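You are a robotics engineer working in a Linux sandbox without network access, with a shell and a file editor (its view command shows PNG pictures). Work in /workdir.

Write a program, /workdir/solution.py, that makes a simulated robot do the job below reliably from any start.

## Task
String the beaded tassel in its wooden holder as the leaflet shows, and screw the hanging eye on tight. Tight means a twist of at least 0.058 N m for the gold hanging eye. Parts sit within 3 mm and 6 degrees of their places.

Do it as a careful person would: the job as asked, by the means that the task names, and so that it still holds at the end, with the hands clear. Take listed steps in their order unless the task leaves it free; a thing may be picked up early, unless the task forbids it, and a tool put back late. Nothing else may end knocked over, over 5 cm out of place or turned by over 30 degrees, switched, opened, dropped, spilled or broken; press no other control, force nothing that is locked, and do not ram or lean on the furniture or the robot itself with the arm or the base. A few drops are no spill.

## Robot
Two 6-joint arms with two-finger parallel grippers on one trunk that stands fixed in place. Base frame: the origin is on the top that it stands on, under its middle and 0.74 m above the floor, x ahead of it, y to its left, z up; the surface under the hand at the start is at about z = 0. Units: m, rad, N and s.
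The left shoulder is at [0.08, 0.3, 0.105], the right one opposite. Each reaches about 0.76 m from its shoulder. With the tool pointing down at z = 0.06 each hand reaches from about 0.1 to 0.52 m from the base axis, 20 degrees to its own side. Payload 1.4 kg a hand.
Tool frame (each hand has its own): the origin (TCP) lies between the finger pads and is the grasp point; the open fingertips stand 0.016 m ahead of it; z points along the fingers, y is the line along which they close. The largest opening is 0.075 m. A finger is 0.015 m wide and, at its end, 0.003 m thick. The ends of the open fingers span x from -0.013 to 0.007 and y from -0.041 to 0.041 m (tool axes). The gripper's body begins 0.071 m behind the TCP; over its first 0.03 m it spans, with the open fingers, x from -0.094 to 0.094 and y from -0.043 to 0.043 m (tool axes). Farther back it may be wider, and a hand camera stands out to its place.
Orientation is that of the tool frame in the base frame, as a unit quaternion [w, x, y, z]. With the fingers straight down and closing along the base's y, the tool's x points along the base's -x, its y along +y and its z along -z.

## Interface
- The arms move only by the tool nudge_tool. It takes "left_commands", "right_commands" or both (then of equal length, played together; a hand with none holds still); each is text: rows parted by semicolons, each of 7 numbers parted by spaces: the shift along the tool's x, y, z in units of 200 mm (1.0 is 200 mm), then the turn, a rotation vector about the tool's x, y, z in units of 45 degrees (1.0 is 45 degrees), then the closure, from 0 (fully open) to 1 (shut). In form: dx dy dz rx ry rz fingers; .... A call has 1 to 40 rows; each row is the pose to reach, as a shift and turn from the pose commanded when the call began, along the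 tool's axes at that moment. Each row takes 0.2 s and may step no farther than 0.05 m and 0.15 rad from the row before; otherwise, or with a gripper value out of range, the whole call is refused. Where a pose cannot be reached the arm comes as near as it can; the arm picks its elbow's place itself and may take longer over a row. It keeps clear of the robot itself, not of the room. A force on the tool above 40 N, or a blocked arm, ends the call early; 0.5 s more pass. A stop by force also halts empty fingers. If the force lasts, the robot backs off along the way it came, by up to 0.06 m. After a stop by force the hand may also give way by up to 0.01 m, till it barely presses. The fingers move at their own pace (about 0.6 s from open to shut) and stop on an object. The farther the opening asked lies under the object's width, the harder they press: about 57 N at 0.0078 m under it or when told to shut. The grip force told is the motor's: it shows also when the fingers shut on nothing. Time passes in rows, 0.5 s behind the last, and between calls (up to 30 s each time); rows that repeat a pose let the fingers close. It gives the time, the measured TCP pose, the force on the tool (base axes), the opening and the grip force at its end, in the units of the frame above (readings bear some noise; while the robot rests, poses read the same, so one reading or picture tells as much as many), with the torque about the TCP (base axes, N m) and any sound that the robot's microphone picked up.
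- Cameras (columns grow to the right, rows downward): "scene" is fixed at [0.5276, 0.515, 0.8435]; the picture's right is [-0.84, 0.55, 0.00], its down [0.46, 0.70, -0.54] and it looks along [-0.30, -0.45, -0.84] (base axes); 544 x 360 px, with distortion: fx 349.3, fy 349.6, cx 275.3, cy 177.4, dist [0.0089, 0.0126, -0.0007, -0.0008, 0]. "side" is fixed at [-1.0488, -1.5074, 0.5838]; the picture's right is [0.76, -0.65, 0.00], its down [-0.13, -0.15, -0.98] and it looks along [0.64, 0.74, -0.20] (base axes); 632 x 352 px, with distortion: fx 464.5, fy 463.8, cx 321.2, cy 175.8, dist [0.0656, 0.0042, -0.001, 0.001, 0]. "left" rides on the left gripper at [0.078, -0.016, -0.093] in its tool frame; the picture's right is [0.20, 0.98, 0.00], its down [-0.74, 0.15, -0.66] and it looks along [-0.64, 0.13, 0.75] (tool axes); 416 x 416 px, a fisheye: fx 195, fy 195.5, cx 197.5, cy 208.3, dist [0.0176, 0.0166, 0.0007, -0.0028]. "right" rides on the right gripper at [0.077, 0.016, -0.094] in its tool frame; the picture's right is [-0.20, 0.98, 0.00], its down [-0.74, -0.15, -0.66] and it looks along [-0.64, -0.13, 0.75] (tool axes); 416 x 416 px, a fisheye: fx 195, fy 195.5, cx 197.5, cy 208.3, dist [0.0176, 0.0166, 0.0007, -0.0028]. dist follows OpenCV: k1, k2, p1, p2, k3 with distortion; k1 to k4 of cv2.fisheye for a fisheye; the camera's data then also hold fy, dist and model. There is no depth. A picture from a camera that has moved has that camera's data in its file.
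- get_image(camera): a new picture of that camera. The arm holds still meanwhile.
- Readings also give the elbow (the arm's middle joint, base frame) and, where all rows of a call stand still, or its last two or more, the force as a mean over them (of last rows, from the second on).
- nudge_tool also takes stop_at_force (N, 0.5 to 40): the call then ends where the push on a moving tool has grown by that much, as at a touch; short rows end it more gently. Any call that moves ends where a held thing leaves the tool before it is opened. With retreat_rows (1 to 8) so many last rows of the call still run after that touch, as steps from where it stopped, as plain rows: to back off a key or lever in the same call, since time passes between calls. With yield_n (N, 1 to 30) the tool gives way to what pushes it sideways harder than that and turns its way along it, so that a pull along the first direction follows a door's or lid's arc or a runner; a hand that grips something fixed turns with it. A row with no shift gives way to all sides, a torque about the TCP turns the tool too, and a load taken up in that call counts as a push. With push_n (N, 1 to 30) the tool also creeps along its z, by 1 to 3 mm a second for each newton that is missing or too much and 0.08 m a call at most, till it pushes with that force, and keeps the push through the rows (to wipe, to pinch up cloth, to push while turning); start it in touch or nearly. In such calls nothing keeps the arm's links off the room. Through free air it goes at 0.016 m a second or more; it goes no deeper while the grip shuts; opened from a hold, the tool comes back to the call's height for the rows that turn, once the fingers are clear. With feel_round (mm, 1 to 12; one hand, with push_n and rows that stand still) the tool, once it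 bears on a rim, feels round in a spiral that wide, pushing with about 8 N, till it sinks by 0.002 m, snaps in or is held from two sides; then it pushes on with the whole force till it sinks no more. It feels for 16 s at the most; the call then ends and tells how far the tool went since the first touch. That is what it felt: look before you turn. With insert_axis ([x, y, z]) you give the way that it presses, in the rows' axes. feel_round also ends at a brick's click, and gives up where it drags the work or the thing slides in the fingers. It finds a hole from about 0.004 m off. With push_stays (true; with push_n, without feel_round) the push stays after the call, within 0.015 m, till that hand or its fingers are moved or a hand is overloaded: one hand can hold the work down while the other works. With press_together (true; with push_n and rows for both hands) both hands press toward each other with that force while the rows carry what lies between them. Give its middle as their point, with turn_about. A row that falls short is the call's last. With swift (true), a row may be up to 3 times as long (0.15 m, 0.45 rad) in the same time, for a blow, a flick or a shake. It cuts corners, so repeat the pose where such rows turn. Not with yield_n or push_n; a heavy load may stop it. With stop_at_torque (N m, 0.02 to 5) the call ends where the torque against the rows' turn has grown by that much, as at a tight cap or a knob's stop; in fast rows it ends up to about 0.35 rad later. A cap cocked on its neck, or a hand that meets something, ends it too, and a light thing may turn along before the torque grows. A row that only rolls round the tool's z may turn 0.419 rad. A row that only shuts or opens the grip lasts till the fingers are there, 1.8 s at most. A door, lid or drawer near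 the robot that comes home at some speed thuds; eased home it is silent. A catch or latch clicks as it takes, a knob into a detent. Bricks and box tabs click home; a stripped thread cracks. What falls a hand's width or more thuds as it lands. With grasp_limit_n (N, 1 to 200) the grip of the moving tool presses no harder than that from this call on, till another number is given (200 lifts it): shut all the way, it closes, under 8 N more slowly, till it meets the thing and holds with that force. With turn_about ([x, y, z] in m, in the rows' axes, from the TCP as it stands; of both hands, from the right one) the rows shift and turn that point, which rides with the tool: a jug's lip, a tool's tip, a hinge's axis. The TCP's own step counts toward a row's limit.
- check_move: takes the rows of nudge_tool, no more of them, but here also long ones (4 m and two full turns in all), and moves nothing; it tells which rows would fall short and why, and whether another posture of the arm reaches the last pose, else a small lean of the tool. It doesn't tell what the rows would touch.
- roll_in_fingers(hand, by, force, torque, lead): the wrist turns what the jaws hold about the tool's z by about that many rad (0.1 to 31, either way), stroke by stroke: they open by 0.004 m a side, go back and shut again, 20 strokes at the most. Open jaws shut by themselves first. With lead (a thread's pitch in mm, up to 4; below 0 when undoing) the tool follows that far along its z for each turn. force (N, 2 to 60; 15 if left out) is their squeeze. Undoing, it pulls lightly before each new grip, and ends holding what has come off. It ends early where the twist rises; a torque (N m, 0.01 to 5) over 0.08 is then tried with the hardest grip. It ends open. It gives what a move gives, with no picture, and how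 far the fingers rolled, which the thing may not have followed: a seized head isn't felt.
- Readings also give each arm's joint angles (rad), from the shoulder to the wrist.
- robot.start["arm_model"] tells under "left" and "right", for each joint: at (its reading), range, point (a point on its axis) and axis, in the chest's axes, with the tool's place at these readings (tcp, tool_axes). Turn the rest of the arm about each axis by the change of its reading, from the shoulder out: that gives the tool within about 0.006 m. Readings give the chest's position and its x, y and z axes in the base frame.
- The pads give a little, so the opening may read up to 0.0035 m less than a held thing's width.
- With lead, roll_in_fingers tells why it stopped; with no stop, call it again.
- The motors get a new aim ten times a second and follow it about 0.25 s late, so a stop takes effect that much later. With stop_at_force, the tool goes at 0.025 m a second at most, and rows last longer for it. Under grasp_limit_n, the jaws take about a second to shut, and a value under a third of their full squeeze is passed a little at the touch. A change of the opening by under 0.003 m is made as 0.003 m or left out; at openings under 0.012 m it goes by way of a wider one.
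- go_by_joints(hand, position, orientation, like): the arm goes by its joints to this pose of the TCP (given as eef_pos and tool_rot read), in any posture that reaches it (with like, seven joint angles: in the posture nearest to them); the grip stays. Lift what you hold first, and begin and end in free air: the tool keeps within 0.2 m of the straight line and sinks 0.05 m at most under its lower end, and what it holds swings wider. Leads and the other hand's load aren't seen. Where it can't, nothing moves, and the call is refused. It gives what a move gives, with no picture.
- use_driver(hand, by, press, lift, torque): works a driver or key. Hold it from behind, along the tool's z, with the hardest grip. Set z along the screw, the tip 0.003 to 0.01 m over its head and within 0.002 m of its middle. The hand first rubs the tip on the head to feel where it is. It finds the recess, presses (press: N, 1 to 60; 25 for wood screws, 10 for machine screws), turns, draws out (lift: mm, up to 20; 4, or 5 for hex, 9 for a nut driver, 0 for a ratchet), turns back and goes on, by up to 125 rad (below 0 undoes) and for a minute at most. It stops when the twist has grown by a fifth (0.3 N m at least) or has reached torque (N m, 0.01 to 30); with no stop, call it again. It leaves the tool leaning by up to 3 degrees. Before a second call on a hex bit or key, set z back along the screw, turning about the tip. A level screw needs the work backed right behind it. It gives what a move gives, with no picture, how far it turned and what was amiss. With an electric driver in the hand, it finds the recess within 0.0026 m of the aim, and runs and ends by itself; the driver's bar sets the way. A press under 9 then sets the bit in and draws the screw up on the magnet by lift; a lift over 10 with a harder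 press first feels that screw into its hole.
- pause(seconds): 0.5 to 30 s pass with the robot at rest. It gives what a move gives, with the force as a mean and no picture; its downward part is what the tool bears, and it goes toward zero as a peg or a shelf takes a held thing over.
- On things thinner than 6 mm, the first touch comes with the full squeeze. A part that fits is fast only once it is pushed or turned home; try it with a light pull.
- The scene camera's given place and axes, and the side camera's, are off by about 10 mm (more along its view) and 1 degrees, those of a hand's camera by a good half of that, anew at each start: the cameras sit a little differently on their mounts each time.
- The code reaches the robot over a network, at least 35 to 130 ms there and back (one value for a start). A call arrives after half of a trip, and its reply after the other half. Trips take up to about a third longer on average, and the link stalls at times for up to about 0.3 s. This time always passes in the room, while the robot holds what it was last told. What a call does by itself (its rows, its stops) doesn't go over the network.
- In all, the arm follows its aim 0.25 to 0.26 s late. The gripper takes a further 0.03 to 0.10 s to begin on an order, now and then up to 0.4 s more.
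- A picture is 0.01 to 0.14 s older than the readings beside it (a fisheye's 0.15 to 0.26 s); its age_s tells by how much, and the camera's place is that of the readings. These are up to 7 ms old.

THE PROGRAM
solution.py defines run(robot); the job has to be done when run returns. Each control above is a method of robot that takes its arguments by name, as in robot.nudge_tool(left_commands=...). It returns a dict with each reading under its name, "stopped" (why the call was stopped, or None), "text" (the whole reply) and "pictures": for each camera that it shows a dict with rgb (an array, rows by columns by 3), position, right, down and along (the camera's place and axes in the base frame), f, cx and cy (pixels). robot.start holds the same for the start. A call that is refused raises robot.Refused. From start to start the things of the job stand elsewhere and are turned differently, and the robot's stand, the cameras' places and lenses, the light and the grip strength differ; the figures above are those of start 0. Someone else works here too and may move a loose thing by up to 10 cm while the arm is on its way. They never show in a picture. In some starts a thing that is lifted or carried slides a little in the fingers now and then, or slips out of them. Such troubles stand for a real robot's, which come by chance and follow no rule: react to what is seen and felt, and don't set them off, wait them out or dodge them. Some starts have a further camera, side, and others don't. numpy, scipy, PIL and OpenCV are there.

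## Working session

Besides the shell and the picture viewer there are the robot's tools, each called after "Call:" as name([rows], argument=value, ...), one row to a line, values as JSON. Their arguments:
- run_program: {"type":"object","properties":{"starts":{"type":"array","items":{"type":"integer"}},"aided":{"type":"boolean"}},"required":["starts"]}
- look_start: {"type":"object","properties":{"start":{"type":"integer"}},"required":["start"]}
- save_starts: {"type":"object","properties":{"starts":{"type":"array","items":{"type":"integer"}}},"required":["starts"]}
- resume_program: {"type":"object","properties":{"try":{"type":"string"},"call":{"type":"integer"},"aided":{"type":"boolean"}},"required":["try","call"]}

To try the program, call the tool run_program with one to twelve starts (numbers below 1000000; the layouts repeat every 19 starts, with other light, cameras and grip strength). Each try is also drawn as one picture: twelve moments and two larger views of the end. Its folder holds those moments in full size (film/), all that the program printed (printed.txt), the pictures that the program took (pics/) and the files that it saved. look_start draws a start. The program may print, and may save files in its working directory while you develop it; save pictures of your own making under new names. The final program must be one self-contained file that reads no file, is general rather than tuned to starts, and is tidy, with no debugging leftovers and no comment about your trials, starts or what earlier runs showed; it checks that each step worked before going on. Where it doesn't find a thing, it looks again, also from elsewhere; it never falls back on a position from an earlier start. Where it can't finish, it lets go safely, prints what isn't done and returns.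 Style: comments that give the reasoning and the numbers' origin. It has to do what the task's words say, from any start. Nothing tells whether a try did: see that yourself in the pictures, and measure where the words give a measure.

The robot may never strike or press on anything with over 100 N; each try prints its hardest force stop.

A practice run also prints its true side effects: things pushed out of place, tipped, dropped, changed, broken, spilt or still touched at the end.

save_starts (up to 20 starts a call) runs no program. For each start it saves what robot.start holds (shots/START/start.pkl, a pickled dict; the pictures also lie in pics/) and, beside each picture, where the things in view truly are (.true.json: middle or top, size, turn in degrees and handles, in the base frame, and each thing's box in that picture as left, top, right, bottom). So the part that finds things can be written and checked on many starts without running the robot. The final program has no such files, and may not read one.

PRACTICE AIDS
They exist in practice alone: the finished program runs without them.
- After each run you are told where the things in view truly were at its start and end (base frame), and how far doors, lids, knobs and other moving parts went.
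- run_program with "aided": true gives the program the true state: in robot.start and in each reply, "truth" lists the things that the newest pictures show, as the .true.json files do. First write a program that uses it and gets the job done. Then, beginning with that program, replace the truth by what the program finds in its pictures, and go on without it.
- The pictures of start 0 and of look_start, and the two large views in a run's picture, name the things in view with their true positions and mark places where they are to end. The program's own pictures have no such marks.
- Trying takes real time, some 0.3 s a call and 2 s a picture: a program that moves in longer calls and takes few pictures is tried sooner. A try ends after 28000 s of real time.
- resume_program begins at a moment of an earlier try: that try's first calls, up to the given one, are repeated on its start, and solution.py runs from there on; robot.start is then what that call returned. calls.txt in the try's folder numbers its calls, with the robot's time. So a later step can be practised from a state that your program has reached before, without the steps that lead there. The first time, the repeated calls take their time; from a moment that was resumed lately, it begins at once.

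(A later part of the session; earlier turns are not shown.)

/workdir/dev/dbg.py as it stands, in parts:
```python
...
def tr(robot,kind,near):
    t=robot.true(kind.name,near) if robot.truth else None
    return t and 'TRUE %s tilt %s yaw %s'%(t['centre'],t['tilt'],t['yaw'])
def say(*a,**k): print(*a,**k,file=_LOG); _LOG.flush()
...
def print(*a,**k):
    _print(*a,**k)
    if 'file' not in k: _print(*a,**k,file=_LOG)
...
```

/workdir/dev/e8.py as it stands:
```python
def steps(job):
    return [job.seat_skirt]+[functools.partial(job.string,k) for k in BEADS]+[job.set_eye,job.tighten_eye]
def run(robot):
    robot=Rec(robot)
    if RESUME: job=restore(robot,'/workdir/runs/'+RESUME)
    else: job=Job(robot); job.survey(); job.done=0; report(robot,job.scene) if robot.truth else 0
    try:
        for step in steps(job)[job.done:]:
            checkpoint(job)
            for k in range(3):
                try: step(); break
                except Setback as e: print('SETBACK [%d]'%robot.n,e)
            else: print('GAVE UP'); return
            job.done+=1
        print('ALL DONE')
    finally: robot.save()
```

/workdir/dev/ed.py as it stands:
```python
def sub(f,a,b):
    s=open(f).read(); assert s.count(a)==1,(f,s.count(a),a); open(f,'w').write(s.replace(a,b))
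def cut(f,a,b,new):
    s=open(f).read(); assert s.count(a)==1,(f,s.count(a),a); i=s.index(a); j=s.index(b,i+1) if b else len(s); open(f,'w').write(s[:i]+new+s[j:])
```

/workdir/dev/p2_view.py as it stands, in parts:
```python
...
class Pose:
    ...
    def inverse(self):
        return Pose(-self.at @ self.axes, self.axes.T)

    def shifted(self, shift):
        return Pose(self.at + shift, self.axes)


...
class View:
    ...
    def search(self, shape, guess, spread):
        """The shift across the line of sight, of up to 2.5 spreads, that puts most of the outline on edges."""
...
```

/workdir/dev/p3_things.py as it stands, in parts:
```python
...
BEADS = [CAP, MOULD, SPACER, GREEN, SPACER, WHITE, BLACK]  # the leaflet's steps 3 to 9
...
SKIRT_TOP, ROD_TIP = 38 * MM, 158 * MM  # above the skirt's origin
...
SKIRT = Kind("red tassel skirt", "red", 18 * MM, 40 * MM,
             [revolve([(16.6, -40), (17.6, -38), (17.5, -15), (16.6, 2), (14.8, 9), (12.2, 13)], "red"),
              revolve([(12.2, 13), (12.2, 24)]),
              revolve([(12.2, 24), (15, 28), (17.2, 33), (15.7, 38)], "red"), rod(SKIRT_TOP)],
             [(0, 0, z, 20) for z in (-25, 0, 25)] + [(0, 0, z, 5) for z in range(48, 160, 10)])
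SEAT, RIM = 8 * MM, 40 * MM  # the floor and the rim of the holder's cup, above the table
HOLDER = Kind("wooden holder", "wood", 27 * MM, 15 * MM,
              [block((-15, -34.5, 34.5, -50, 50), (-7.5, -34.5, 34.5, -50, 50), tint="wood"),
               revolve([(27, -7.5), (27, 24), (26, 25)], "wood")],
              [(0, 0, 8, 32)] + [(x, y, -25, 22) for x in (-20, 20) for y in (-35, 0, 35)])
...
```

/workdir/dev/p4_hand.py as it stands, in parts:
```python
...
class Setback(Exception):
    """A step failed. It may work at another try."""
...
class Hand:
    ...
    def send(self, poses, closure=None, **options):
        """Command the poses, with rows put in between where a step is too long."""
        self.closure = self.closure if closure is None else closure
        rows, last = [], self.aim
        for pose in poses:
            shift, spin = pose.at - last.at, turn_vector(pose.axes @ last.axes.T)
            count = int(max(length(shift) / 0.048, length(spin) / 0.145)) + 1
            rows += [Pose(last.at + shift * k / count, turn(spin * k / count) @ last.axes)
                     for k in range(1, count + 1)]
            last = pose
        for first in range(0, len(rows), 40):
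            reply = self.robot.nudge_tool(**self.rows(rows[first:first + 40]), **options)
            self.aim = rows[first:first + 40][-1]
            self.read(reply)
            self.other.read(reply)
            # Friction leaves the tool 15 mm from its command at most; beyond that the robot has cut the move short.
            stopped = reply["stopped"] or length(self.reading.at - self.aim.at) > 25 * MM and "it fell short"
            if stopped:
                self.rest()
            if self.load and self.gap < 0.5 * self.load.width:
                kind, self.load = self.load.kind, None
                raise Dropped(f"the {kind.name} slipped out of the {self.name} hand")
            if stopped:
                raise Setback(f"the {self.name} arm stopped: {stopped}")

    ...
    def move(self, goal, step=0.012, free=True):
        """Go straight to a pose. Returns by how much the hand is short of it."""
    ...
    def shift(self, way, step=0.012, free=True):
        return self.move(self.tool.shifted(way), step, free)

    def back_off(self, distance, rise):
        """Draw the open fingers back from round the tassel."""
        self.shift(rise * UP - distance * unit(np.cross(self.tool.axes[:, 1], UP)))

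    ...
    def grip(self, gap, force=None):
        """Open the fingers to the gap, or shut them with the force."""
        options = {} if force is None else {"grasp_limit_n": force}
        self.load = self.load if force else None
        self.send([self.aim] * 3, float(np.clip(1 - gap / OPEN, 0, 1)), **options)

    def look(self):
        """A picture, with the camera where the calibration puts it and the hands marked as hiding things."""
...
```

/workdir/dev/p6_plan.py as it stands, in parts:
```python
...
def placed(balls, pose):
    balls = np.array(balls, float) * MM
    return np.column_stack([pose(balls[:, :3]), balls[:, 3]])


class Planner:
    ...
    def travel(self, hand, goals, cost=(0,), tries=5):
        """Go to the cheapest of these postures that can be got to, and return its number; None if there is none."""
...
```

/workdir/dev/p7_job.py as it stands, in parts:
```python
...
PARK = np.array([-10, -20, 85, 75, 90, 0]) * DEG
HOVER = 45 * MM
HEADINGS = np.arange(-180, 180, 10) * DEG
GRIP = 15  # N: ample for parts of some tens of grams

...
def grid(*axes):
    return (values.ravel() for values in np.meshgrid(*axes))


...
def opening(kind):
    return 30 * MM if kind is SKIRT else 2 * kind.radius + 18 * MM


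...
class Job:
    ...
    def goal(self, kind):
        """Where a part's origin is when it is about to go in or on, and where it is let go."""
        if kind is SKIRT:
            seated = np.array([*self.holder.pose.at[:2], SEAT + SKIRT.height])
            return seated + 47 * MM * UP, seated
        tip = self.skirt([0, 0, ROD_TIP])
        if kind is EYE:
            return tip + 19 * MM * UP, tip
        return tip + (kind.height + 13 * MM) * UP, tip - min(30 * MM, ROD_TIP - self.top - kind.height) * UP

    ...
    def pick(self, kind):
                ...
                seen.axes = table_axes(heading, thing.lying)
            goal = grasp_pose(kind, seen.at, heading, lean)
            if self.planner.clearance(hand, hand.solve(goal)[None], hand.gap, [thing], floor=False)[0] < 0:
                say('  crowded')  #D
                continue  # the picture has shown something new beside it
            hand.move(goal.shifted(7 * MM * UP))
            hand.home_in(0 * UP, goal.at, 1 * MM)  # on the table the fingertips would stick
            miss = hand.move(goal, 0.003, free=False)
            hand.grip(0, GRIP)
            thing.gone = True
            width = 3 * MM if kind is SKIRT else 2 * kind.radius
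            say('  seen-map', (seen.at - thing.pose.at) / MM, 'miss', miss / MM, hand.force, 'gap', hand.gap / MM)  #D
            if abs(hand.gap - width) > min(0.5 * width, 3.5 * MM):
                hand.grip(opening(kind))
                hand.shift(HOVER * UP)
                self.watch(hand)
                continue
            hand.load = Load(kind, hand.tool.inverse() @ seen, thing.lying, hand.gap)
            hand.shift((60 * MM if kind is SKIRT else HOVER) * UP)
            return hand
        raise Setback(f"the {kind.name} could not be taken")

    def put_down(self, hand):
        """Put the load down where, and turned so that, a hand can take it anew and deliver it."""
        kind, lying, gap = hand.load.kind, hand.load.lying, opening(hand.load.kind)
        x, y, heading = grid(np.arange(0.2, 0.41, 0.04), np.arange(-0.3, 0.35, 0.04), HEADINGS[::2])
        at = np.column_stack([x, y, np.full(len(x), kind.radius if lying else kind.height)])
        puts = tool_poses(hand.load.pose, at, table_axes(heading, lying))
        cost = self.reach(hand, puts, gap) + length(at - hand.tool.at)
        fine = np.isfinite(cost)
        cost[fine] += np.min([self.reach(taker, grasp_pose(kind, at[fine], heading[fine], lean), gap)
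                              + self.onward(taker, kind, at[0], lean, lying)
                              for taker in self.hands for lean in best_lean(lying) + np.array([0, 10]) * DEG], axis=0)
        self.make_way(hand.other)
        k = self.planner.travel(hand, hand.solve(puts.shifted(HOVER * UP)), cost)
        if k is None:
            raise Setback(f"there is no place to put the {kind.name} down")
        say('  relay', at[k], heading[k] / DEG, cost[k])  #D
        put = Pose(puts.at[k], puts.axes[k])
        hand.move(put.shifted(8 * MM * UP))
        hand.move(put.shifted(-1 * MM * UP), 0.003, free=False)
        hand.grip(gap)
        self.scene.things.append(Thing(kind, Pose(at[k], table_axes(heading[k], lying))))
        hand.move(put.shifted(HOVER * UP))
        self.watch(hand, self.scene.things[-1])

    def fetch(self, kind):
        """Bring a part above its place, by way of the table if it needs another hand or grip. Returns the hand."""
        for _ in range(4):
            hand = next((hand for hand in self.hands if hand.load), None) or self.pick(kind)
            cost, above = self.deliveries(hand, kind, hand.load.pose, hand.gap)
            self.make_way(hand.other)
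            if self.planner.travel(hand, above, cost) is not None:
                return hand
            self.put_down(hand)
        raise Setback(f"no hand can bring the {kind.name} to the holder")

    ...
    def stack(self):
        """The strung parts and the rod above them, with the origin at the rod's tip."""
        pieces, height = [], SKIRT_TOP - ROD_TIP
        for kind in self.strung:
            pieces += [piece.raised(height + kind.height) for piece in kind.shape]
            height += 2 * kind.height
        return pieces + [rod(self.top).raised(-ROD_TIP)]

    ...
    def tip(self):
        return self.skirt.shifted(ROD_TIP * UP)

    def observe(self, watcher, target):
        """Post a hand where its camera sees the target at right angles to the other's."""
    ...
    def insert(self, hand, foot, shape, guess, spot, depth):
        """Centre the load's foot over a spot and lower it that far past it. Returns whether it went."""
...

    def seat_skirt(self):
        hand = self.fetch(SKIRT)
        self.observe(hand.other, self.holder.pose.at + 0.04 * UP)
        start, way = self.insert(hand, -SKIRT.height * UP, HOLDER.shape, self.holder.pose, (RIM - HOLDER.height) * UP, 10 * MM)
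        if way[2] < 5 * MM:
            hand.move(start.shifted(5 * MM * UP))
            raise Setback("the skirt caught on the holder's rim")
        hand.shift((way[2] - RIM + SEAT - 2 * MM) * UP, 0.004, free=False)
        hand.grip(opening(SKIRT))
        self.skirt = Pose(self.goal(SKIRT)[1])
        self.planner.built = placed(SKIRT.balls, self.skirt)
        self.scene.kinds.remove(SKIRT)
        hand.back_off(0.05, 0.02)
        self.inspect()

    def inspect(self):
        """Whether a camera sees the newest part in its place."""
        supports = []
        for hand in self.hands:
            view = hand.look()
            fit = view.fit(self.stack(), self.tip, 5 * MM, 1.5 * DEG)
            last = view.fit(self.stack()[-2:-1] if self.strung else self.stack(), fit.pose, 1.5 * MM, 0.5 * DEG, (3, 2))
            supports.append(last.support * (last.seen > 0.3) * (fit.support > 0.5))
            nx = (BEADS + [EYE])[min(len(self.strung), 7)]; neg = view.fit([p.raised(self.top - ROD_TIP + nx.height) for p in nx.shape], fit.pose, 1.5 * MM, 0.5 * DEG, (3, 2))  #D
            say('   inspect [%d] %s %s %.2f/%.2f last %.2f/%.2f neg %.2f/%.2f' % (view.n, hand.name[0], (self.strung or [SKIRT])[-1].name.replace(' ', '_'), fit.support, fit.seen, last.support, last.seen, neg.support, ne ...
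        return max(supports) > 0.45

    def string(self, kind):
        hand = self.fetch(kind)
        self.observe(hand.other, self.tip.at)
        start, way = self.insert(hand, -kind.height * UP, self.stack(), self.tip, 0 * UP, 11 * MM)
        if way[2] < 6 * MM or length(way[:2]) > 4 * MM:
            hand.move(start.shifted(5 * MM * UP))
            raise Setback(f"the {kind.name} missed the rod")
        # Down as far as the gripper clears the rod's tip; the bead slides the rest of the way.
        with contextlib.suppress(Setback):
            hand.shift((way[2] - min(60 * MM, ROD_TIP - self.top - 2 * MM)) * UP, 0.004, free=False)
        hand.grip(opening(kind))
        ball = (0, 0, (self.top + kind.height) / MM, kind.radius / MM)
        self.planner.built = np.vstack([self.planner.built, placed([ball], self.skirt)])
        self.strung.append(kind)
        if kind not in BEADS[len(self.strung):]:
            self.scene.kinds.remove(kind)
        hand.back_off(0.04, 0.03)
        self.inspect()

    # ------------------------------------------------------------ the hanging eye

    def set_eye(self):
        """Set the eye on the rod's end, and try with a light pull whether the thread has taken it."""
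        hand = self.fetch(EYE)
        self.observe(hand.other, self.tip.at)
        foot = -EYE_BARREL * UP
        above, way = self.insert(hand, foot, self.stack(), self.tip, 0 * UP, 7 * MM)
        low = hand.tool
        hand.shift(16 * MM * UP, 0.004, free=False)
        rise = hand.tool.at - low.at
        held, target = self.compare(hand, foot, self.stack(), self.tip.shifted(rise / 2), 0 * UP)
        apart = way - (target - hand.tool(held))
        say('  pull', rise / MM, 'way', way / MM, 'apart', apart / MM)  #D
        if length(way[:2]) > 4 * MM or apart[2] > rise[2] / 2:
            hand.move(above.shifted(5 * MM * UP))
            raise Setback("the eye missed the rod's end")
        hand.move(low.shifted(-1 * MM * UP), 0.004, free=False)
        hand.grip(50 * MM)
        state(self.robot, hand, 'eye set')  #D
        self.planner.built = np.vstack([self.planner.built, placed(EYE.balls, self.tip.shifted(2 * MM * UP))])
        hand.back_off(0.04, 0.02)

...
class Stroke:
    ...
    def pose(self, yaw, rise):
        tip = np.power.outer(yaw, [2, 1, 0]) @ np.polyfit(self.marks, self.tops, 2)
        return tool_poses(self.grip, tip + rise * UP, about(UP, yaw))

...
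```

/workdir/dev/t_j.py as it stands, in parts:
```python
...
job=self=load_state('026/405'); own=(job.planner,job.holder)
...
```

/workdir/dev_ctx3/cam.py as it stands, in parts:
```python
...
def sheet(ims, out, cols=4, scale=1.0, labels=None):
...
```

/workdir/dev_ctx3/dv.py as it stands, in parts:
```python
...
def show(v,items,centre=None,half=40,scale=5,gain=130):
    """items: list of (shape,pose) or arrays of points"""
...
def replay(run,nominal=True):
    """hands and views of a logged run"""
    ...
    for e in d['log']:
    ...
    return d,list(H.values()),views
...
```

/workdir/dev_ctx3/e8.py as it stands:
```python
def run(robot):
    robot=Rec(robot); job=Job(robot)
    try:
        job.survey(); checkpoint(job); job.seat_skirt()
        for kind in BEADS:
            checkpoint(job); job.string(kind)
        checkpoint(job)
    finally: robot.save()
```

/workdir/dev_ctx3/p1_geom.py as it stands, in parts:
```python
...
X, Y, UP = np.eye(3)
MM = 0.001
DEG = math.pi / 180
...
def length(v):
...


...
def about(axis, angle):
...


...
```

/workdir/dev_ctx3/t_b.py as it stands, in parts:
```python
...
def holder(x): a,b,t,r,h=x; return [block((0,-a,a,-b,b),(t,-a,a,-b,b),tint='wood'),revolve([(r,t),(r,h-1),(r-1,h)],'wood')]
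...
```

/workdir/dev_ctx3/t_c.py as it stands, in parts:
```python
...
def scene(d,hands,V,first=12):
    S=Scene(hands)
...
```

```bash
cd /workdir/dev; cat > /tmp/e.py <<'EOF'
from ed import *
f='p7_job.py'
sub('p4_hand.py','''            # Friction leaves the tool 15 mm from its command at most; beyond that the robot has cut the move short.
            stopped = reply["stopped"] or length(self.reading.at - self.aim.at) > 25 * MM and "it fell short"''',
'''            # Friction and a load leave the tool up to 30 mm from its command; beyond that the move was cut short.
            stopped = reply["stopped"] or length(self.reading.at - self.aim.at) > 45 * MM and "it fell short"''')
sub(f,'GRIP = 15  # N: ample for parts of some tens of grams','GRIP = 20  # N: ample for parts of some tens of grams')
sub(f,'''            hand.grip(0, GRIP)
''','''            hand.grip(0, 200 if kind is SKIRT else GRIP)  # the skirt would swing about a light pinch on its rod
''')
sub(f,'''            hand.shift((60 * MM if kind is SKIRT else HOVER) * UP)
            return hand
''','''            hand.shift((60 * MM if kind is SKIRT else HOVER) * UP)
            self.check_load(hand)
            return hand
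''')
sub(f,'''    def put_down(self, hand):''','''    def check_load(self, hand):
        """Look how the load lies in the fingers, and follow it if it has slid down or swung about the pads."""
        view, tool, load = hand.look(), hand.tool, hand.load
        was = tool @ load.pose
        fit = view.fit(load.kind.shape, was, 3 * MM, 2 * DEG)
        say('   load [%d] %.2f/%.2f' % (view.n, fit.support, fit.seen), (fit.pose.at - was.at) / MM, 'gap %.1f' % ((hand.gap - load.width) / MM), tr(self.robot, load.kind, tool.at), 'expected', was.at / MM)  #D
        if load.kind is SKIRT and (fit.support < 0.7 or length(fit.pose.at - was.at) > 5 * MM):
            pads = Pose(tool([-2 * MM, 0, 8 * MM]))
            guesses = [pads @ Pose(np.zeros(3), about(tool.axes[:, 1], swing)) @ pads.inverse() @ was.shifted(-slide * UP)
                       for slide, swing in zip(*grid(np.arange(0, 80, 10) * MM, np.arange(-18, 19, 6) * DEG))]
            fit = max((view.fit(SKIRT.shape, guess, 3 * MM, 2 * DEG, (7, 4, 2)) for guess in guesses),
                      key=lambda fit: fit.support)
            say('   slid %.2f/%.2f' % (fit.support, fit.seen), (fit.pose.at - was.at) / MM, fit.pose.axes[:2, 2] / DEG)  #D
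            if fit.support > 0.6:
                load.pose = tool.inverse() @ fit.pose

    def put_down(self, hand):''')
sub(f,'''            if self.planner.travel(hand, above, cost) is not None:
                return hand
''','''            if self.planner.travel(hand, above, cost) is not None:
                self.check_load(hand)
                return hand
''')
sub(f,'return seated + 47 * MM * UP, seated','return seated + 60 * MM * UP, seated')
cut(f,'    def seat_skirt(self):','    def inspect(self):','''    def seat_skirt(self):
        hand = self.fetch(SKIRT)
        self.observe(hand.other, self.holder.pose.at + 0.04 * UP)
        with contextlib.suppress(Dropped):  # it may have dropped into its place
            start, way = self.insert(hand, -SKIRT.height * UP, HOLDER.shape, self.holder.pose, (RIM - HOLDER.height) * UP, 10 * MM)
            if way[2] < 5 * MM or length(way[:2]) > 6 * MM:
                raise Setback("the skirt caught on the holder's rim")
            hand.shift((way[2] - RIM + SEAT - 2 * MM) * UP, 0.004, free=False)
        hand.grip(opening(SKIRT))
        hand.back_off(0.05, 0.02)
        self.skirt = Pose(self.goal(SKIRT)[1])
        if not self.inspect():
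            raise Setback("the skirt does not stand in the holder")
        self.planner.built = placed(SKIRT.balls, self.skirt)
        self.scene.kinds.remove(SKIRT)

''')
cut(f,'    def string(self, kind):','    # ------------------------------------------------------------ the hanging eye','''    def string(self, kind):
        hand = self.fetch(kind)
        self.observe(hand.other, self.tip.at)
        with contextlib.suppress(Dropped):  # it may have dropped into its place
            start, way = self.insert(hand, -kind.height * UP, self.stack(), self.tip, 0 * UP, 11 * MM)
            if way[2] < 6 * MM or length(way[:2]) > 4 * MM:
                raise Setback(f"the {kind.name} missed the rod")
            # Down as far as the gripper clears the rod's tip; the bead slides the rest of the way.
            hand.shift((way[2] - min(60 * MM, ROD_TIP - self.top - 2 * MM)) * UP, 0.004, free=False)
        hand.grip(opening(kind))
        hand.back_off(0.04, 0.03)
        ball = (0, 0, (self.top + kind.height) / MM, kind.radius / MM)
        self.strung.append(kind)
        if not self.inspect():
            self.strung.pop()
            raise Setback(f"the {kind.name} is not on the rod")
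        self.planner.built = np.vstack([self.planner.built, placed([ball], self.skirt)])
        if kind not in BEADS[len(self.strung):]:
            self.scene.kinds.remove(kind)

    def recover(self):
        """After a setback: loads go straight up, and empty hands open and leave the work."""
        for hand in self.hands:
            with contextlib.suppress(Setback):
                if not hand.load:
                    hand.grip(max(hand.gap, 50 * MM))
                if length(hand.links - PARK) > 0.2:
                    hand.shift(25 * MM * UP)

''')
sub(f,'hand.shift(16 * MM * UP, 0.004, free=False)','hand.shift(20 * MM * UP, 0.004, free=False)')
sub(f,'''apart[2] > rise[2] / 2:
            hand.move(above.shifted(5 * MM * UP))
''','''apart[2] > 6 * MM:
''')
sub('e8.py',"except Setback as e: print('SETBACK [%d]'%robot.n,e)","except Setback as e: print('SETBACK [%d]'%robot.n,e); job.recover()")
EOF
PYTHONPATH=. python3 /tmp/e.py && ./dev.sh && echo ok
```

```text
ok
```

Call:
run_program(starts=[1,2,3,4,5,6], aided=true)

```text
start 1: the program ran to its end; ended at 652 s after 507 calls; force stops 0; side effects: tassel eye is still touched; picture: runs/034_start1/film.png
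truly, at the start (base frame, m): red tassel skirt middle [0.204, 0.149, 0.099], turned 77.0 degrees; gold bell cap middle [0.464, 0.253, 0.008], turned -82.0 degrees; red cord mould middle [0.218, -0.098, 0.012], turned 6.0 degrees; gold spacer ring middle [0.31, 0.288, 0.005], turned 31.0 degrees; green bead middle [0.396, 0.053, 0.011], turned -106.0 degrees; gold spacer ring middle [0.351, 0.47, 0.005], turned -4.0 degrees; white bead middle [0.305, -0.039, 0.009], turned -142.0 degrees; black bead middle [0.361, 0.337, 0.008], turned 24.0 degrees; gold hanging eye middle [0.369, -0.096, 0.009], turned 115.0 degrees; beaded tassel leaflet middle [0.621, 0.148, 0.133], turned -85.0 degrees
truly, at the end (base frame, m): red tassel skirt middle [0.316, 0.15, 0.107], turned 89.0 degrees; gold bell cap middle [0.316, 0.151, 0.094], turned -98.0 degrees; red cord mould middle [0.316, 0.151, 0.114], turned 45.0 degrees; gold spacer ring middle [0.316, 0.151, 0.13], turned -14.0 degrees; green bead middle [0.316, 0.151, 0.145], turned -104.0 degrees; gold spacer ring middle [0.316, 0.15, 0.16], turned 170.0 degrees; white bead middle [0.316, 0.15, 0.174], turned -121.0 degrees; black bead middle [0.316, 0.15, 0.19], turned -15.0 degrees; gold hanging eye middle [0.317, 0.15, 0.264], turned -108.0 degrees; beaded tassel leaflet middle [0.621, 0.148, 0.133], turned -85.0 degrees
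   [226] STOP stopped in row 17 (left hand): the held thing left the tool; the commanded pose is now the measured one
   [226] heard: thud
SETBACK [227] the gold spacer ring slipped out of the left hand
SETBACK [279] the gold spacer ring missed the rod
SETBACK [333] the white bead missed the rod
SETBACK [433] the eye missed the rod's end
SETBACK [463] the eye missed the rod's end
SETBACK [504] the eye missed the rod's end
GAVE UP

start 2: the program ran to its end; ended at 946 s after 2928 calls; force stops 0; side effects: none; picture: runs/034_start2/film.png
truly, at the start (base frame, m): red tassel skirt middle [0.184, -0.166, 0.099], turned -102.0 degrees; gold bell cap middle [0.36, 0.017, 0.008], turned -75.0 degrees; red cord mould middle [0.355, -0.077, 0.012], turned -47.0 degrees; gold spacer ring middle [0.167, -0.007, 0.005], turned -70.0 degrees; green bead middle [0.196, 0.201, 0.011], turned 154.0 degrees; gold spacer ring middle [0.335, 0.122, 0.005], turned 23.0 degrees; white bead middle [0.342, -0.143, 0.009], turned 173.0 degrees; black bead middle [0.419, 0.229, 0.008], turned 168.0 degrees; gold hanging eye middle [0.165, -0.075, 0.009], turned 6.0 degrees; beaded tassel leaflet middle [0.528, -0.027, 0.133], turned -93.0 degrees
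truly, at the end (base frame, m): red tassel skirt middle [0.266, 0.0, 0.107], turned -90.0 degrees; gold bell cap middle [0.267, 0.0, 0.094], turned -57.0 degrees; red cord mould middle [0.267, -0.001, 0.114], turned -20.0 degrees; gold spacer ring middle [0.167, -0.007, 0.005], turned -70.0 degrees; green bead middle [0.142, 0.243, 0.011], turned 164.0 degrees; gold spacer ring middle [0.266, 0.0, 0.131], turned 3.0 degrees; white bead middle [0.342, -0.143, 0.009], turned 173.0 degrees; black bead middle [0.419, 0.229, 0.008], turned 168.0 degrees; gold hanging eye middle [0.165, -0.075, 0.009], turned 6.0 degrees; beaded tassel leaflet middle [0.528, -0.027, 0.133], turned -93.0 degrees
SETBACK [2806] there is no way to the green bead
SETBACK [2866] the green bead is nowhere to be seen
SETBACK [2925] the green bead is nowhere to be seen
GAVE UP

start 3: the program ran to its end; ended at 518 s after 376 calls; force stops 0; side effects: tassel jet is still touched; picture: runs/034_start3/film.png
truly, at the start (base frame, m): red tassel skirt middle [0.234, 0.039, 0.099], turned -72.0 degrees; gold bell cap middle [0.318, 0.077, 0.008], turned -23.0 degrees; red cord mould middle [0.467, 0.021, 0.012], turned 167.0 degrees; gold spacer ring middle [0.363, -0.305, 0.005], turned 135.0 degrees; green bead middle [0.291, -0.216, 0.011], turned 116.0 degrees; gold spacer ring middle [0.141, 0.104, 0.005], turned -139.0 degrees; white bead middle [0.248, -0.113, 0.009], turned 59.0 degrees; black bead middle [0.176, 0.16, 0.008], turned 9.0 degrees; gold hanging eye middle [0.403, -0.189, 0.009], turned -119.0 degrees; beaded tassel leaflet middle [0.648, -0.071, 0.133], turned -91.0 degrees
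truly, at the end (base frame, m): red tassel skirt middle [0.317, -0.05, 0.107], turned -86.0 degrees; gold bell cap middle [0.318, -0.051, 0.094], turned -25.0 degrees; red cord mould middle [0.318, -0.051, 0.114], turned 154.0 degrees; gold spacer ring middle [0.318, -0.05, 0.16], turned 176.0 degrees; green bead middle [0.318, -0.05, 0.145], turned 135.0 degrees; gold spacer ring middle [0.318, -0.051, 0.13], turned -180.0 degrees; white bead middle [0.317, -0.051, 0.174], turned 64.0 degrees; black bead middle [0.321, -0.047, 0.241], turned 79.0 degrees; gold hanging eye middle [0.403, -0.189, 0.009], turned -119.0 degrees; beaded tassel leaflet middle [0.648, -0.071, 0.133], turned -91.0 degrees
   [291] STOP stopped in row 12 (right hand): the held thing left the tool; the commanded pose is now the measured one
   [291] heard: thud
SETBACK [292] the black bead slipped out of the right hand
SETBACK [341] the black bead missed the rod
SETBACK [373] the black bead missed the rod
GAVE UP

start 4: the program ran to its end; ended at 977 s after 654 calls; force stops 0; side effects: none; picture: runs/034_start4/film.png
truly, at the start (base frame, m): red tassel skirt middle [0.437, -0.162, 0.099], turned 138.0 degrees; gold bell cap middle [0.254, 0.146, 0.008], turned 66.0 degrees; red cord mould middle [0.15, -0.049, 0.012], turned 171.0 degrees; gold spacer ring middle [0.393, -0.301, 0.005], turned -31.0 degrees; green bead middle [0.313, 0.254, 0.011], turned 133.0 degrees; gold spacer ring middle [0.333, 0.17, 0.005], turned 31.0 degrees; white bead middle [0.366, -0.24, 0.009], turned -1.0 degrees; black bead middle [0.178, 0.258, 0.008], turned -153.0 degrees; gold hanging eye middle [0.398, -0.094, 0.009], turned -76.0 degrees; beaded tassel leaflet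 middle [0.646, -0.051, 0.133], turned -90.0 degrees
truly, at the end (base frame, m): red tassel skirt middle [0.317, -0.001, 0.107], turned 169.0 degrees; gold bell cap middle [0.317, -0.002, 0.094], turned 81.0 degrees; red cord mould middle [0.317, -0.002, 0.114], turned 171.0 degrees; gold spacer ring middle [0.317, -0.001, 0.13], turned 36.0 degrees; green bead middle [0.317, -0.002, 0.145], turned 106.0 degrees; gold spacer ring middle [0.317, -0.001, 0.16], turned 44.0 degrees; white bead middle [0.317, -0.001, 0.174], turned 55.0 degrees; black bead middle [0.317, -0.002, 0.19], turned -152.0 degrees; gold hanging eye middle [0.317, -0.001, 0.214], turned -93.0 degrees
   [549] STOP stopped in row 3 (left hand): the held thing left the tool; the commanded pose is now the measured one
SETBACK [550] the right arm stopped: stopped in row 3 (left hand): the held thing left the tool; the commanded pose is now the measured one
   [570] STOP stopped in row 1 (left hand): the held thing left the tool; the commanded pose is now the measured one
SETBACK [571] the left arm stopped: stopped in row 1 (left hand): the held thing left the tool; the commanded pose is now the measured one
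ALL DONE

start 5: the program ran to its end; ended at 270 s after 168 calls; force stops 0; side effects: tassel ring is still touched; picture: runs/034_start5/film.png
truly, at the start (base frame, m): red tassel skirt middle [0.399, 0.217, 0.099], turned 129.0 degrees; gold bell cap middle [0.371, -0.137, 0.008], turned -166.0 degrees; red cord mould middle [0.093, -0.154, 0.012], turned -34.0 degrees; gold spacer ring middle [0.238, -0.272, 0.005], turned -168.0 degrees; green bead middle [0.249, -0.06, 0.011], turned 8.0 degrees; gold spacer ring middle [0.232, 0.112, 0.005], turned -47.0 degrees; white bead middle [0.24, -0.134, 0.009], turned -167.0 degrees; black bead middle [0.503, 0.339, 0.008], turned 63.0 degrees; gold hanging eye middle [0.414, 0.003, 0.009], turned 170.0 degrees; beaded tassel leaflet middle [0.603, 0.041, 0.133], turned -102.0 degrees
truly, at the end (base frame, m): red tassel skirt middle [0.318, 0.05, 0.107], turned 99.0 degrees; gold bell cap middle [0.318, 0.05, 0.094], turned -157.0 degrees; red cord mould middle [0.318, 0.049, 0.114], turned 15.0 degrees; gold spacer ring middle [0.239, -0.274, 0.047], turned -168.0 degrees; green bead middle [0.249, -0.06, 0.011], turned 8.0 degrees; gold spacer ring middle [0.232, 0.112, 0.005], turned -47.0 degrees; white bead middle [0.24, -0.134, 0.009], turned -167.0 degrees; black bead middle [0.503, 0.339, 0.008], turned 63.0 degrees; gold hanging eye middle [0.414, 0.003, 0.009], turned 170.0 degrees
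SETBACK [165] there is no place to put the gold spacer ring down
SETBACK [166] there is no place to put the gold spacer ring down
SETBACK [167] there is no place to put the gold spacer ring down
GAVE UP

start 6: the program ran to its end; ended at 580 s after 376 calls; force stops 1, the hardest at 40 N; side effects: none; picture: runs/034_start6/film.png
truly, at the start (base frame, m): red tassel skirt middle [0.368, -0.008, 0.099], turned 8.0 degrees; gold bell cap middle [0.088, 0.069, 0.008], turned -179.0 degrees; red cord mould middle [0.326, -0.122, 0.012], turned 7.0 degrees; gold spacer ring middle [0.247, 0.178, 0.005], turned -180.0 degrees; green bead middle [0.401, 0.125, 0.011], turned 27.0 degrees; gold spacer ring middle [0.432, 0.438, 0.005], turned 158.0 degrees; white bead middle [0.484, -0.02, 0.009], turned 43.0 degrees; black bead middle [0.263, 0.073, 0.008], turned -79.0 degrees; gold hanging eye middle [0.178, -0.162, 0.009], turned 66.0 degrees; beaded tassel leaflet middle [0.582, 0.284, 0.133], turned -88.0 degrees
truly, at the end (base frame, m): red tassel skirt middle [0.25, 0.18, 0.036], turned 72.0 degrees; gold bell cap middle [0.088, 0.069, 0.008], turned -179.0 degrees; red cord mould middle [0.326, -0.122, 0.012], turned 7.0 degrees; gold spacer ring middle [0.247, 0.178, 0.005], turned -180.0 degrees; green bead middle [0.401, 0.125, 0.011], turned 27.0 degrees; gold spacer ring middle [0.432, 0.438, 0.005], turned 158.0 degrees; white bead middle [0.484, -0.02, 0.009], turned 43.0 degrees; black bead middle [0.263, 0.073, 0.008], turned -79.0 degrees; gold hanging eye middle [0.178, -0.162, 0.009], turned 66.0 degrees; beaded tassel leaflet middle [0.582, 0.284, 0.133], turned -88.0 degrees
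   [91] STOP stopped in row 1 (left hand): the force on the tool passed its limit at 40 N (the readings are from after the stop); the commanded pose is now the measured one
SETBACK [92] the left arm stopped: stopped in row 1 (left hand): the force on the tool passed its limit at 40 N (the readings are from after the stop); the commanded pose is now the measured one
SETBACK [234] the red tassel skirt is nowhere to be seen
SETBACK [373] the red tassel skirt is nowhere to be seen
GAVE UP
```

```bash
cd /workdir/runs; cat > /workdir/dev/lg.sh <<'EOF'
#!/bin/bash
# lg.sh RUN from to : log lines between call numbers
python3 - "$@" <<'PY'
import sys,re,glob
n=0;lo,hi=int(sys.argv[2]),int(sys.argv[3]); full=len(sys.argv)>4
for l in open(glob.glob('/workdir/runs/'+sys.argv[1]+'/log.txt')[0]):
    m=re.search(r'\[(\d+)\]|CHECKPOINT (\d+)',l)
    if m: n=int(m.group(1) or m.group(2))
    if lo<=n<=hi and (full or not l.startswith('    ')): print(re.sub(r'(\.\d)\d+(?=[ \]])',r'\1',re.sub(' +',' ',l.rstrip())).replace('[ ','[').replace(' ]',']')[:210])
PY
EOF
chmod +x /workdir/dev/lg.sh; /workdir/dev/lg.sh 034_start1 215 440
```

```text
 load [224] 1.00/0.6 [-0.2 -1.3 0.8] gap 0.0 TRUE [0.351, 0.468, 0.0] tilt 1 yaw -4.0 expected [352.4 469.4 49.0]
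 [226] STOP stopped in row 17 (left hand): the held thing left the tool; the commanded pose is now the measured one
 [226] heard: thud
SETBACK [227] the gold spacer ring slipped out of the left hand
gold spacer ring left cost 0.1 heading -10 lean 25
 seen-map [-0.0 0.0 0.] miss [-1. -0.0 -1.7] [1.6 -1.8 1.2] gap 21.6
 load [251] 1.00/0.6 [-1.0 -1.0 1.3] gap 0.0 TRUE [0.38, 0.24, 0.0] tilt 180 yaw -168.0 expected [379.6 240.5 48.6]
 load [254] 0.81/0.6 [-1.2 -0.4 1.1] gap 0.0 TRUE [0.32, 0.15, 0.2] tilt 180 yaw 172.0 expected [316.5 150.7 220.3]
 watcher 60 55 0.0 across 0.99
 way [-4.3 0.3 -10.2] slid [0.6 -0.8 -2.0] TRUE [0.32, 0.15, 0.2] tilt 179 yaw 172.0
 way [-0.9 0.7 -9.1] slid [0.6 -1.0 -1.9] TRUE [0.316, 0.149, 0.2] tilt 179 yaw 173.0
 way [-1.3 0.7 -9.8] slid [0.5 -0.9 -1.6] TRUE [0.317, 0.15, 0.2] tilt 178 yaw 173.0
 way [0.5 -0.3 -9.2] slid [0.5 -0.9 -1.8] TRUE [0.315, 0.151, 0.2] tilt 178 yaw 173.0
 way [2.4 -1.5 0.8] slid [0.6 -0.9 -1.8] TRUE [0.32, 0.148, 0.2] tilt 178 yaw 173.0
 inserted [-4.2 2.3 -9.6] [1.7 -1.9 5.8] [2.4 -1.5 0.8]
SETBACK [279] the gold spacer ring missed the rod
 load [287] 0.84/0.6 [-1.6 -0.4 1.2] gap 0.0 TRUE [0.318, 0.148, 0.2] tilt 179 yaw 172.0 expected [314.2 149.8 221.]
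 watcher 60 55 0.0 across 0.99
 way [-2.6 1.7 -9.5] slid [0.6 -0.9 -1.9] TRUE [0.318, 0.148, 0.2] tilt 179 yaw 172.0
 way [-0.1 0.2 -9.9] slid [0.7 -1.0 -1.6] TRUE [0.316, 0.15, 0.2] tilt 180 yaw 172.0
 way [-0.6 0.2 10.1] slid [0.2 -1.1 -1.6] TRUE [0.316, 0.15, 0.2] tilt 180 yaw 172.0
 inserted [-0.4 0.1 -0.3] [2.2 -1.2 1.6] [-0.6 0.2 10.1]
 inspect [303] l gold_spacer_ring 0.87/1.0 last 0.89/1.0 neg 0.45/1.0 [-2.0 -0.0 1.1] [0.9 -0.9] TRUE [0.316, 0.151, 0.1] tilt 0 yaw -14.0
 inspect [304] r gold_spacer_ring 0.90/1.0 last 0.89/1.0 neg 0.33/1.0 [-1.0 -0.0 -6.6] [0.8 1.8] TRUE [0.316, 0.151, 0.1] tilt 0 yaw -14.0
CHECKPOINT 304 t=421
white bead left cost 0.1 heading -50 lean 25
 seen-map [0.1 0.0 0.] miss [-1.0 1.1 -0.4] [0.8 -2. 0.4] gap 23.0
 load [316] 0.65/0.6 [4.0 -2.0 -1.5] gap 0.0 TRUE [0.305, -0.037, 0.0] tilt 1 yaw -142.0 expected [301.3 -38.2 51.5]
 load [319] 0.80/0.6 [1.4 0.7 0.3] gap 0.0 TRUE [0.319, 0.151, 0.2] tilt 0 yaw -122.0 expected [314.2 151. 228.7]
 watcher 60 55 0.0 across 0.99
 way [-4.4 -0.3 -14.1] slid [-0.2 1.1 -0.5] TRUE [0.319, 0.151, 0.2] tilt 0 yaw -122.0
 way [-0.7 -1.1 -8.1] slid [-0.2 1.1 -0.5] TRUE [0.315, 0.152, 0.2] tilt 0 yaw -122.0
 way [-0.0 -0.4 -5.2] slid [-0.1 1.1 -0.5] TRUE [0.315, 0.151, 0.2] tilt 0 yaw -121.0
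 way [0.4 -1.0 2.9] slid [-0.2 1.2 -0.5] TRUE [0.319, 0.149, 0.2] tilt 3 yaw -121.0
 inserted [-3.7 2.0 -10.3] [1. -0.1 5.1] [0.4 -1.0 2.9]
SETBACK [333] the white bead missed the rod
 load [341] 0.77/0.6 [1.4 0.6 0.3] gap 0.0 TRUE [0.319, 0.151, 0.2] tilt 0 yaw -122.0 expected [314.3 150.5 227.7]
 watcher 60 55 0.0 across 0.99
 way [-4.1 -0.7 -9.9] slid [-0.2 1.0 -0.5] TRUE [0.319, 0.152, 0.2] tilt 1 yaw -122.0
 way [0.2 0.0 -7.4] slid [-0.2 1.1 -0.5] TRUE [0.314, 0.151, 0.2] tilt 1 yaw -121.0
 way [-1.4 0.4 10.5] slid [-0.0 1.1 -0.4] TRUE [0.314, 0.151, 0.2] tilt 1 yaw -121.0
 inserted [-0.3 0.1 -0.8] [1.7 -1.9 2.4] [-1.4 0.4 10.5]
 inspect [357] l white_bead 0.82/1.0 last 0.85/1.0 neg 0.29/1.0 [-4.0 0.8 1.1] [-0.2 -0.8] TRUE [0.316, 0.15, 0.1] tilt 0 yaw -121.0
 inspect [358] r white_bead 0.89/1.0 last 0.64/1.0 neg 0.50/1.0 [-1.7 0.1 -6.3] [1.0 2.2] TRUE [0.316, 0.15, 0.1] tilt 0 yaw -121.0
CHECKPOINT 358 t=484
black bead left cost 0.1 heading 10 lean 25
 seen-map [0.4 0.2 -0.] miss [0.5 0.0 -1.3] [0.8 0.8 1.1] gap 18.4
 load [370] 1.00/0.5 [3.2 -0.4 -0.9] gap 0.0 TRUE [0.361, 0.336, 0.0] tilt 1 yaw 25.0 expected [361.7 337.3 51.5]
 load [373] 0.78/0.5 [2.1 -2.5 -0.8] gap 0.0 TRUE [0.319, 0.149, 0.2] tilt 1 yaw -15.0 expected [314.8 149.8 225.7]
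 watcher 60 55 0.0 across 0.99
 way [-3.7 2.0 -11.8] slid [-0.6 -1.2 -0.2] TRUE [0.319, 0.148, 0.2] tilt 1 yaw -15.0
 way [0.1 -0.1 -5.8] slid [-0.6 -1.3 -0.2] TRUE [0.315, 0.15, 0.2] tilt 1 yaw -16.0
 way [-1.3 0.0 9.8] slid [-0.2 -1.3 -1.2] TRUE [0.317, 0.15, 0.2] tilt 1 yaw -16.0
 inserted [-1.1 0.4 0.5] [2.3 -0.8 1.] [-1.3 0.0 9.8]
 inspect [391] l black_bead 0.81/1.0 last 1.00/1.0 neg 0.09/1.0 [-1.1 -0.1 -0.7] [-0.0 -0.6] TRUE [0.317, 0.15, 0.1] tilt 0 yaw -15.0
 inspect [392] r black_bead 0.87/1.0 last 0.96/1.0 neg 0.20/1.0 [-2.8 -1.7 -5.5] [0.6 1.6] TRUE [0.317, 0.15, 0.1] tilt 0 yaw -15.0
CHECKPOINT 392 t=526
gold hanging eye left cost 0.8 heading -157 lean -15
 seen-map [-0.2 0.6 0.] miss [-0.3 0.2 -1.1] [2.2 -4.3 0.9] gap 18.4
 load [407] 0.72/0.4 [0.3 -0.0 5.6] gap 0.0 TRUE [0.368, -0.098, 0.0] tilt 90 yaw 112.0 expected [368.5 -94.1 54.]
 load [410] 0.82/0.5 [-6.0 3.2 -0.9] gap 0.0 TRUE [0.314, 0.151, 0.2] tilt 179 yaw -108.0 expected [311.6 148.4 226.8]
 watcher 80 45 0.0 across 0.98
 way [0.5 0.4 -17.3] slid [-1.3 0.6 -1.1] TRUE [0.315, 0.151, 0.2] tilt 179 yaw -108.0
 way [-0.0 -1.4 -7.8] slid [-1.5 0.7 -1.1] TRUE [0.315, 0.153, 0.2] tilt 178 yaw -108.0
 way [0.2 0.2 -7.3] slid [-1.4 0.6 -1.1] TRUE [0.315, 0.151, 0.2] tilt 178 yaw -108.0
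 way [0.2 0.3 -5.3] slid [-1.2 0.5 -1.0] TRUE [0.317, 0.15, 0.2] tilt 178 yaw -108.0
 inserted [-1.8 1.1 -10.9] [-0.1 -0.9 2.5] [0.2 0.3 -5.3]
 way [-2.1 2.3 -23.5] slid [-1.1 0.5 -1.] TRUE [0.317, 0.15, 0.2] tilt 178 yaw -108.0
 pull [-0.0 -0.0 19.7] way [0.2 0.3 -5.3] apart [2.3 -2. 18.2]
SETBACK [433] the eye missed the rod's end
```

```bash
cd /workdir/dev; sed -i "s/re.sub(r'(\\\\.\\\\d)\\\\d+(?=\[ \\\\\]\])',r'\\\\1',re.sub(' +',' ',l.rstrip()))/re.sub(' +',' ',l.rstrip())/" lg.sh; grep -c "re.sub(r" lg.sh; ./lg.sh 034_start3 285 345; cat > /tmp/t.py <<'EOF'
import sys; sys.path.insert(0,'/workdir/dev')
from dv import *
d,H,V=replay('034_start1',False); ims=[]
for v in V:
    if 393<=v.n<=411:
        t=[t for t in v.e['truth'] or [] if 'eye' in t['name']]
        print(v.n,v.hand.name,t and (t[0]['centre'],t[0]['tilt'],t[0]['yaw']))
        if t: ims.append(show(v,[],t[0]['centre'],40,4))
d,H,V=replay('034_start3',False)
for v in V:
    if 293<=v.n<=322:
        t=[t for t in v.e['truth'] or [] if 'black' in t['name']]
        print(v.n,v.hand.name,t and (t[0]['centre'],t[0]['tilt'],t[0]['yaw']))
        if t: ims.append(show(v,[],t[0]['centre'],40,4))
sheet(ims,'a',4)
EOF
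grep -n "def sheet" -A8 cam.py; python3 /tmp/t.py
```

```text
0
 load [289] 1.00/0.52 [1.25 2.59 0.05] gap 0.0 TRUE [0.178, 0.163, 0.054] tilt 0 yaw 14.0 expected [178.03 161.89 53.93]
 [291] STOP stopped in row 12 (right hand): the held thing left the tool; the commanded pose is now the measured one
 [291] heard: thud
SETBACK [292] the black bead slipped out of the right hand
black bead right cost 0.17 heading 60 lean 25
 seen-map [-0.44 1.31 0.] miss [-0.01 0.04 -1.57] [1.1 2.9 0.9] gap 19.4
 load [325] 0.86/0.57 [0.26 0.18 1.36] gap 0.0 TRUE [0.247, 0.08, 0.052] tilt 89 yaw 101.0 expected [249.38 80.7 50.36]
 load [328] 0.86/0.57 [0.15 -0.15 1.46] gap 0.0 TRUE [0.316, -0.051, 0.231] tilt 89 yaw 82.0 expected [318.34 -53.5 228.73]
 watcher -60 55 0.09 across 1.00
 way [1.27 1.61 -19.08] slid [0.96 0.1 -3.95] TRUE [0.315, -0.053, 0.232] tilt 89 yaw 82.0
 way [-0.8 -0.16 -5.17] slid [0.04 -0.12 -2.81] TRUE [0.317, -0.051, 0.219] tilt 89 yaw 82.0
 way [-0.49 -0.51 -2.38] slid [-0.52 -0.26 -1.74] TRUE [0.32, -0.048, 0.216] tilt 87 yaw 83.0
 inserted [-2.7 -2.67 -11.85] [1.1 0.1 4.1] [-0.49 -0.51 -2.38]
SETBACK [341] the black bead missed the rod
38:def sheet(ims, out, cols=4, scale=1.0, labels=None):
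39-    ims = [np.array(Image.open(i).convert('RGB')) if isinstance(i, str) else i for i in ims]
40-    ims = [cv2.resize(np.ascontiguousarray(i), None, fx=scale, fy=scale, interpolation=cv2.INTER_CUBIC if scale > 1 else cv2.INTER_AREA) for i in ims]
41-    h = max(i.shape[0] for i in ims); w = max(i.shape[1] for i in ims); cols=min(cols,len(ims))
42-    W = np.zeros((h * ((len(ims) + cols - 1) // cols), w * cols, 3), np.uint8)
43-    for k, i in enumerate(ims):
44-        if i.ndim==2: i=np.repeat(i[...,None],3,2)
45-        y, x = h * (k // cols), w * (k % cols); W[y:y + i.shape[0], x:x + i.shape[1]] = i
46-        if labels: cv2.putText(W, str(labels[k]), (x + 2, y + 12), 0, 0.42, (255, 255, 0), 1, cv2.LINE_AA)
398 left ([0.369, -0.096, 0.009], 90, 115.0)
407 left ([0.368, -0.098, 0.054], 90, 112.0)
410 left ([0.314, 0.151, 0.233], 179, -108.0)
301 left ([0.249, 0.081, 0.009], 93, 100.0)
305 left ([0.249, 0.081, 0.009], 93, 100.0)
309 left ([0.249, 0.081, 0.009], 93, 100.0)
313 left ([0.249, 0.081, 0.009], 93, 100.0)
319 right ([0.249, 0.081, 0.009], 93, 100.0)Traceback (most recent call last):
    format = EXTENSION[ext]
             ~~~~~~~~~^^^^^
KeyError: ''

The above exception was the direct cause of the following exception:

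Traceback (most recent call last):
  File "/tmp/t.py", line 15, in <module>
    sheet(ims,'a',4)
    ~~~~~^^^^^^^^^^^
  File "/workdir/dev/cam.py", line 47, in sheet
    Image.fromarray(W).save(out)
    ~~~~~~~~~~~~~~~~~~~~~~~^^^^^
ValueError: unknown file extension: 
```

```bash
cd /workdir/dev; sed -i "s#sheet(ims,'a',4)#sheet(ims,'/workdir/v/a.png',5)#" /tmp/t.py; python3 /tmp/t.py >/dev/null
```

```text
(no output)
```

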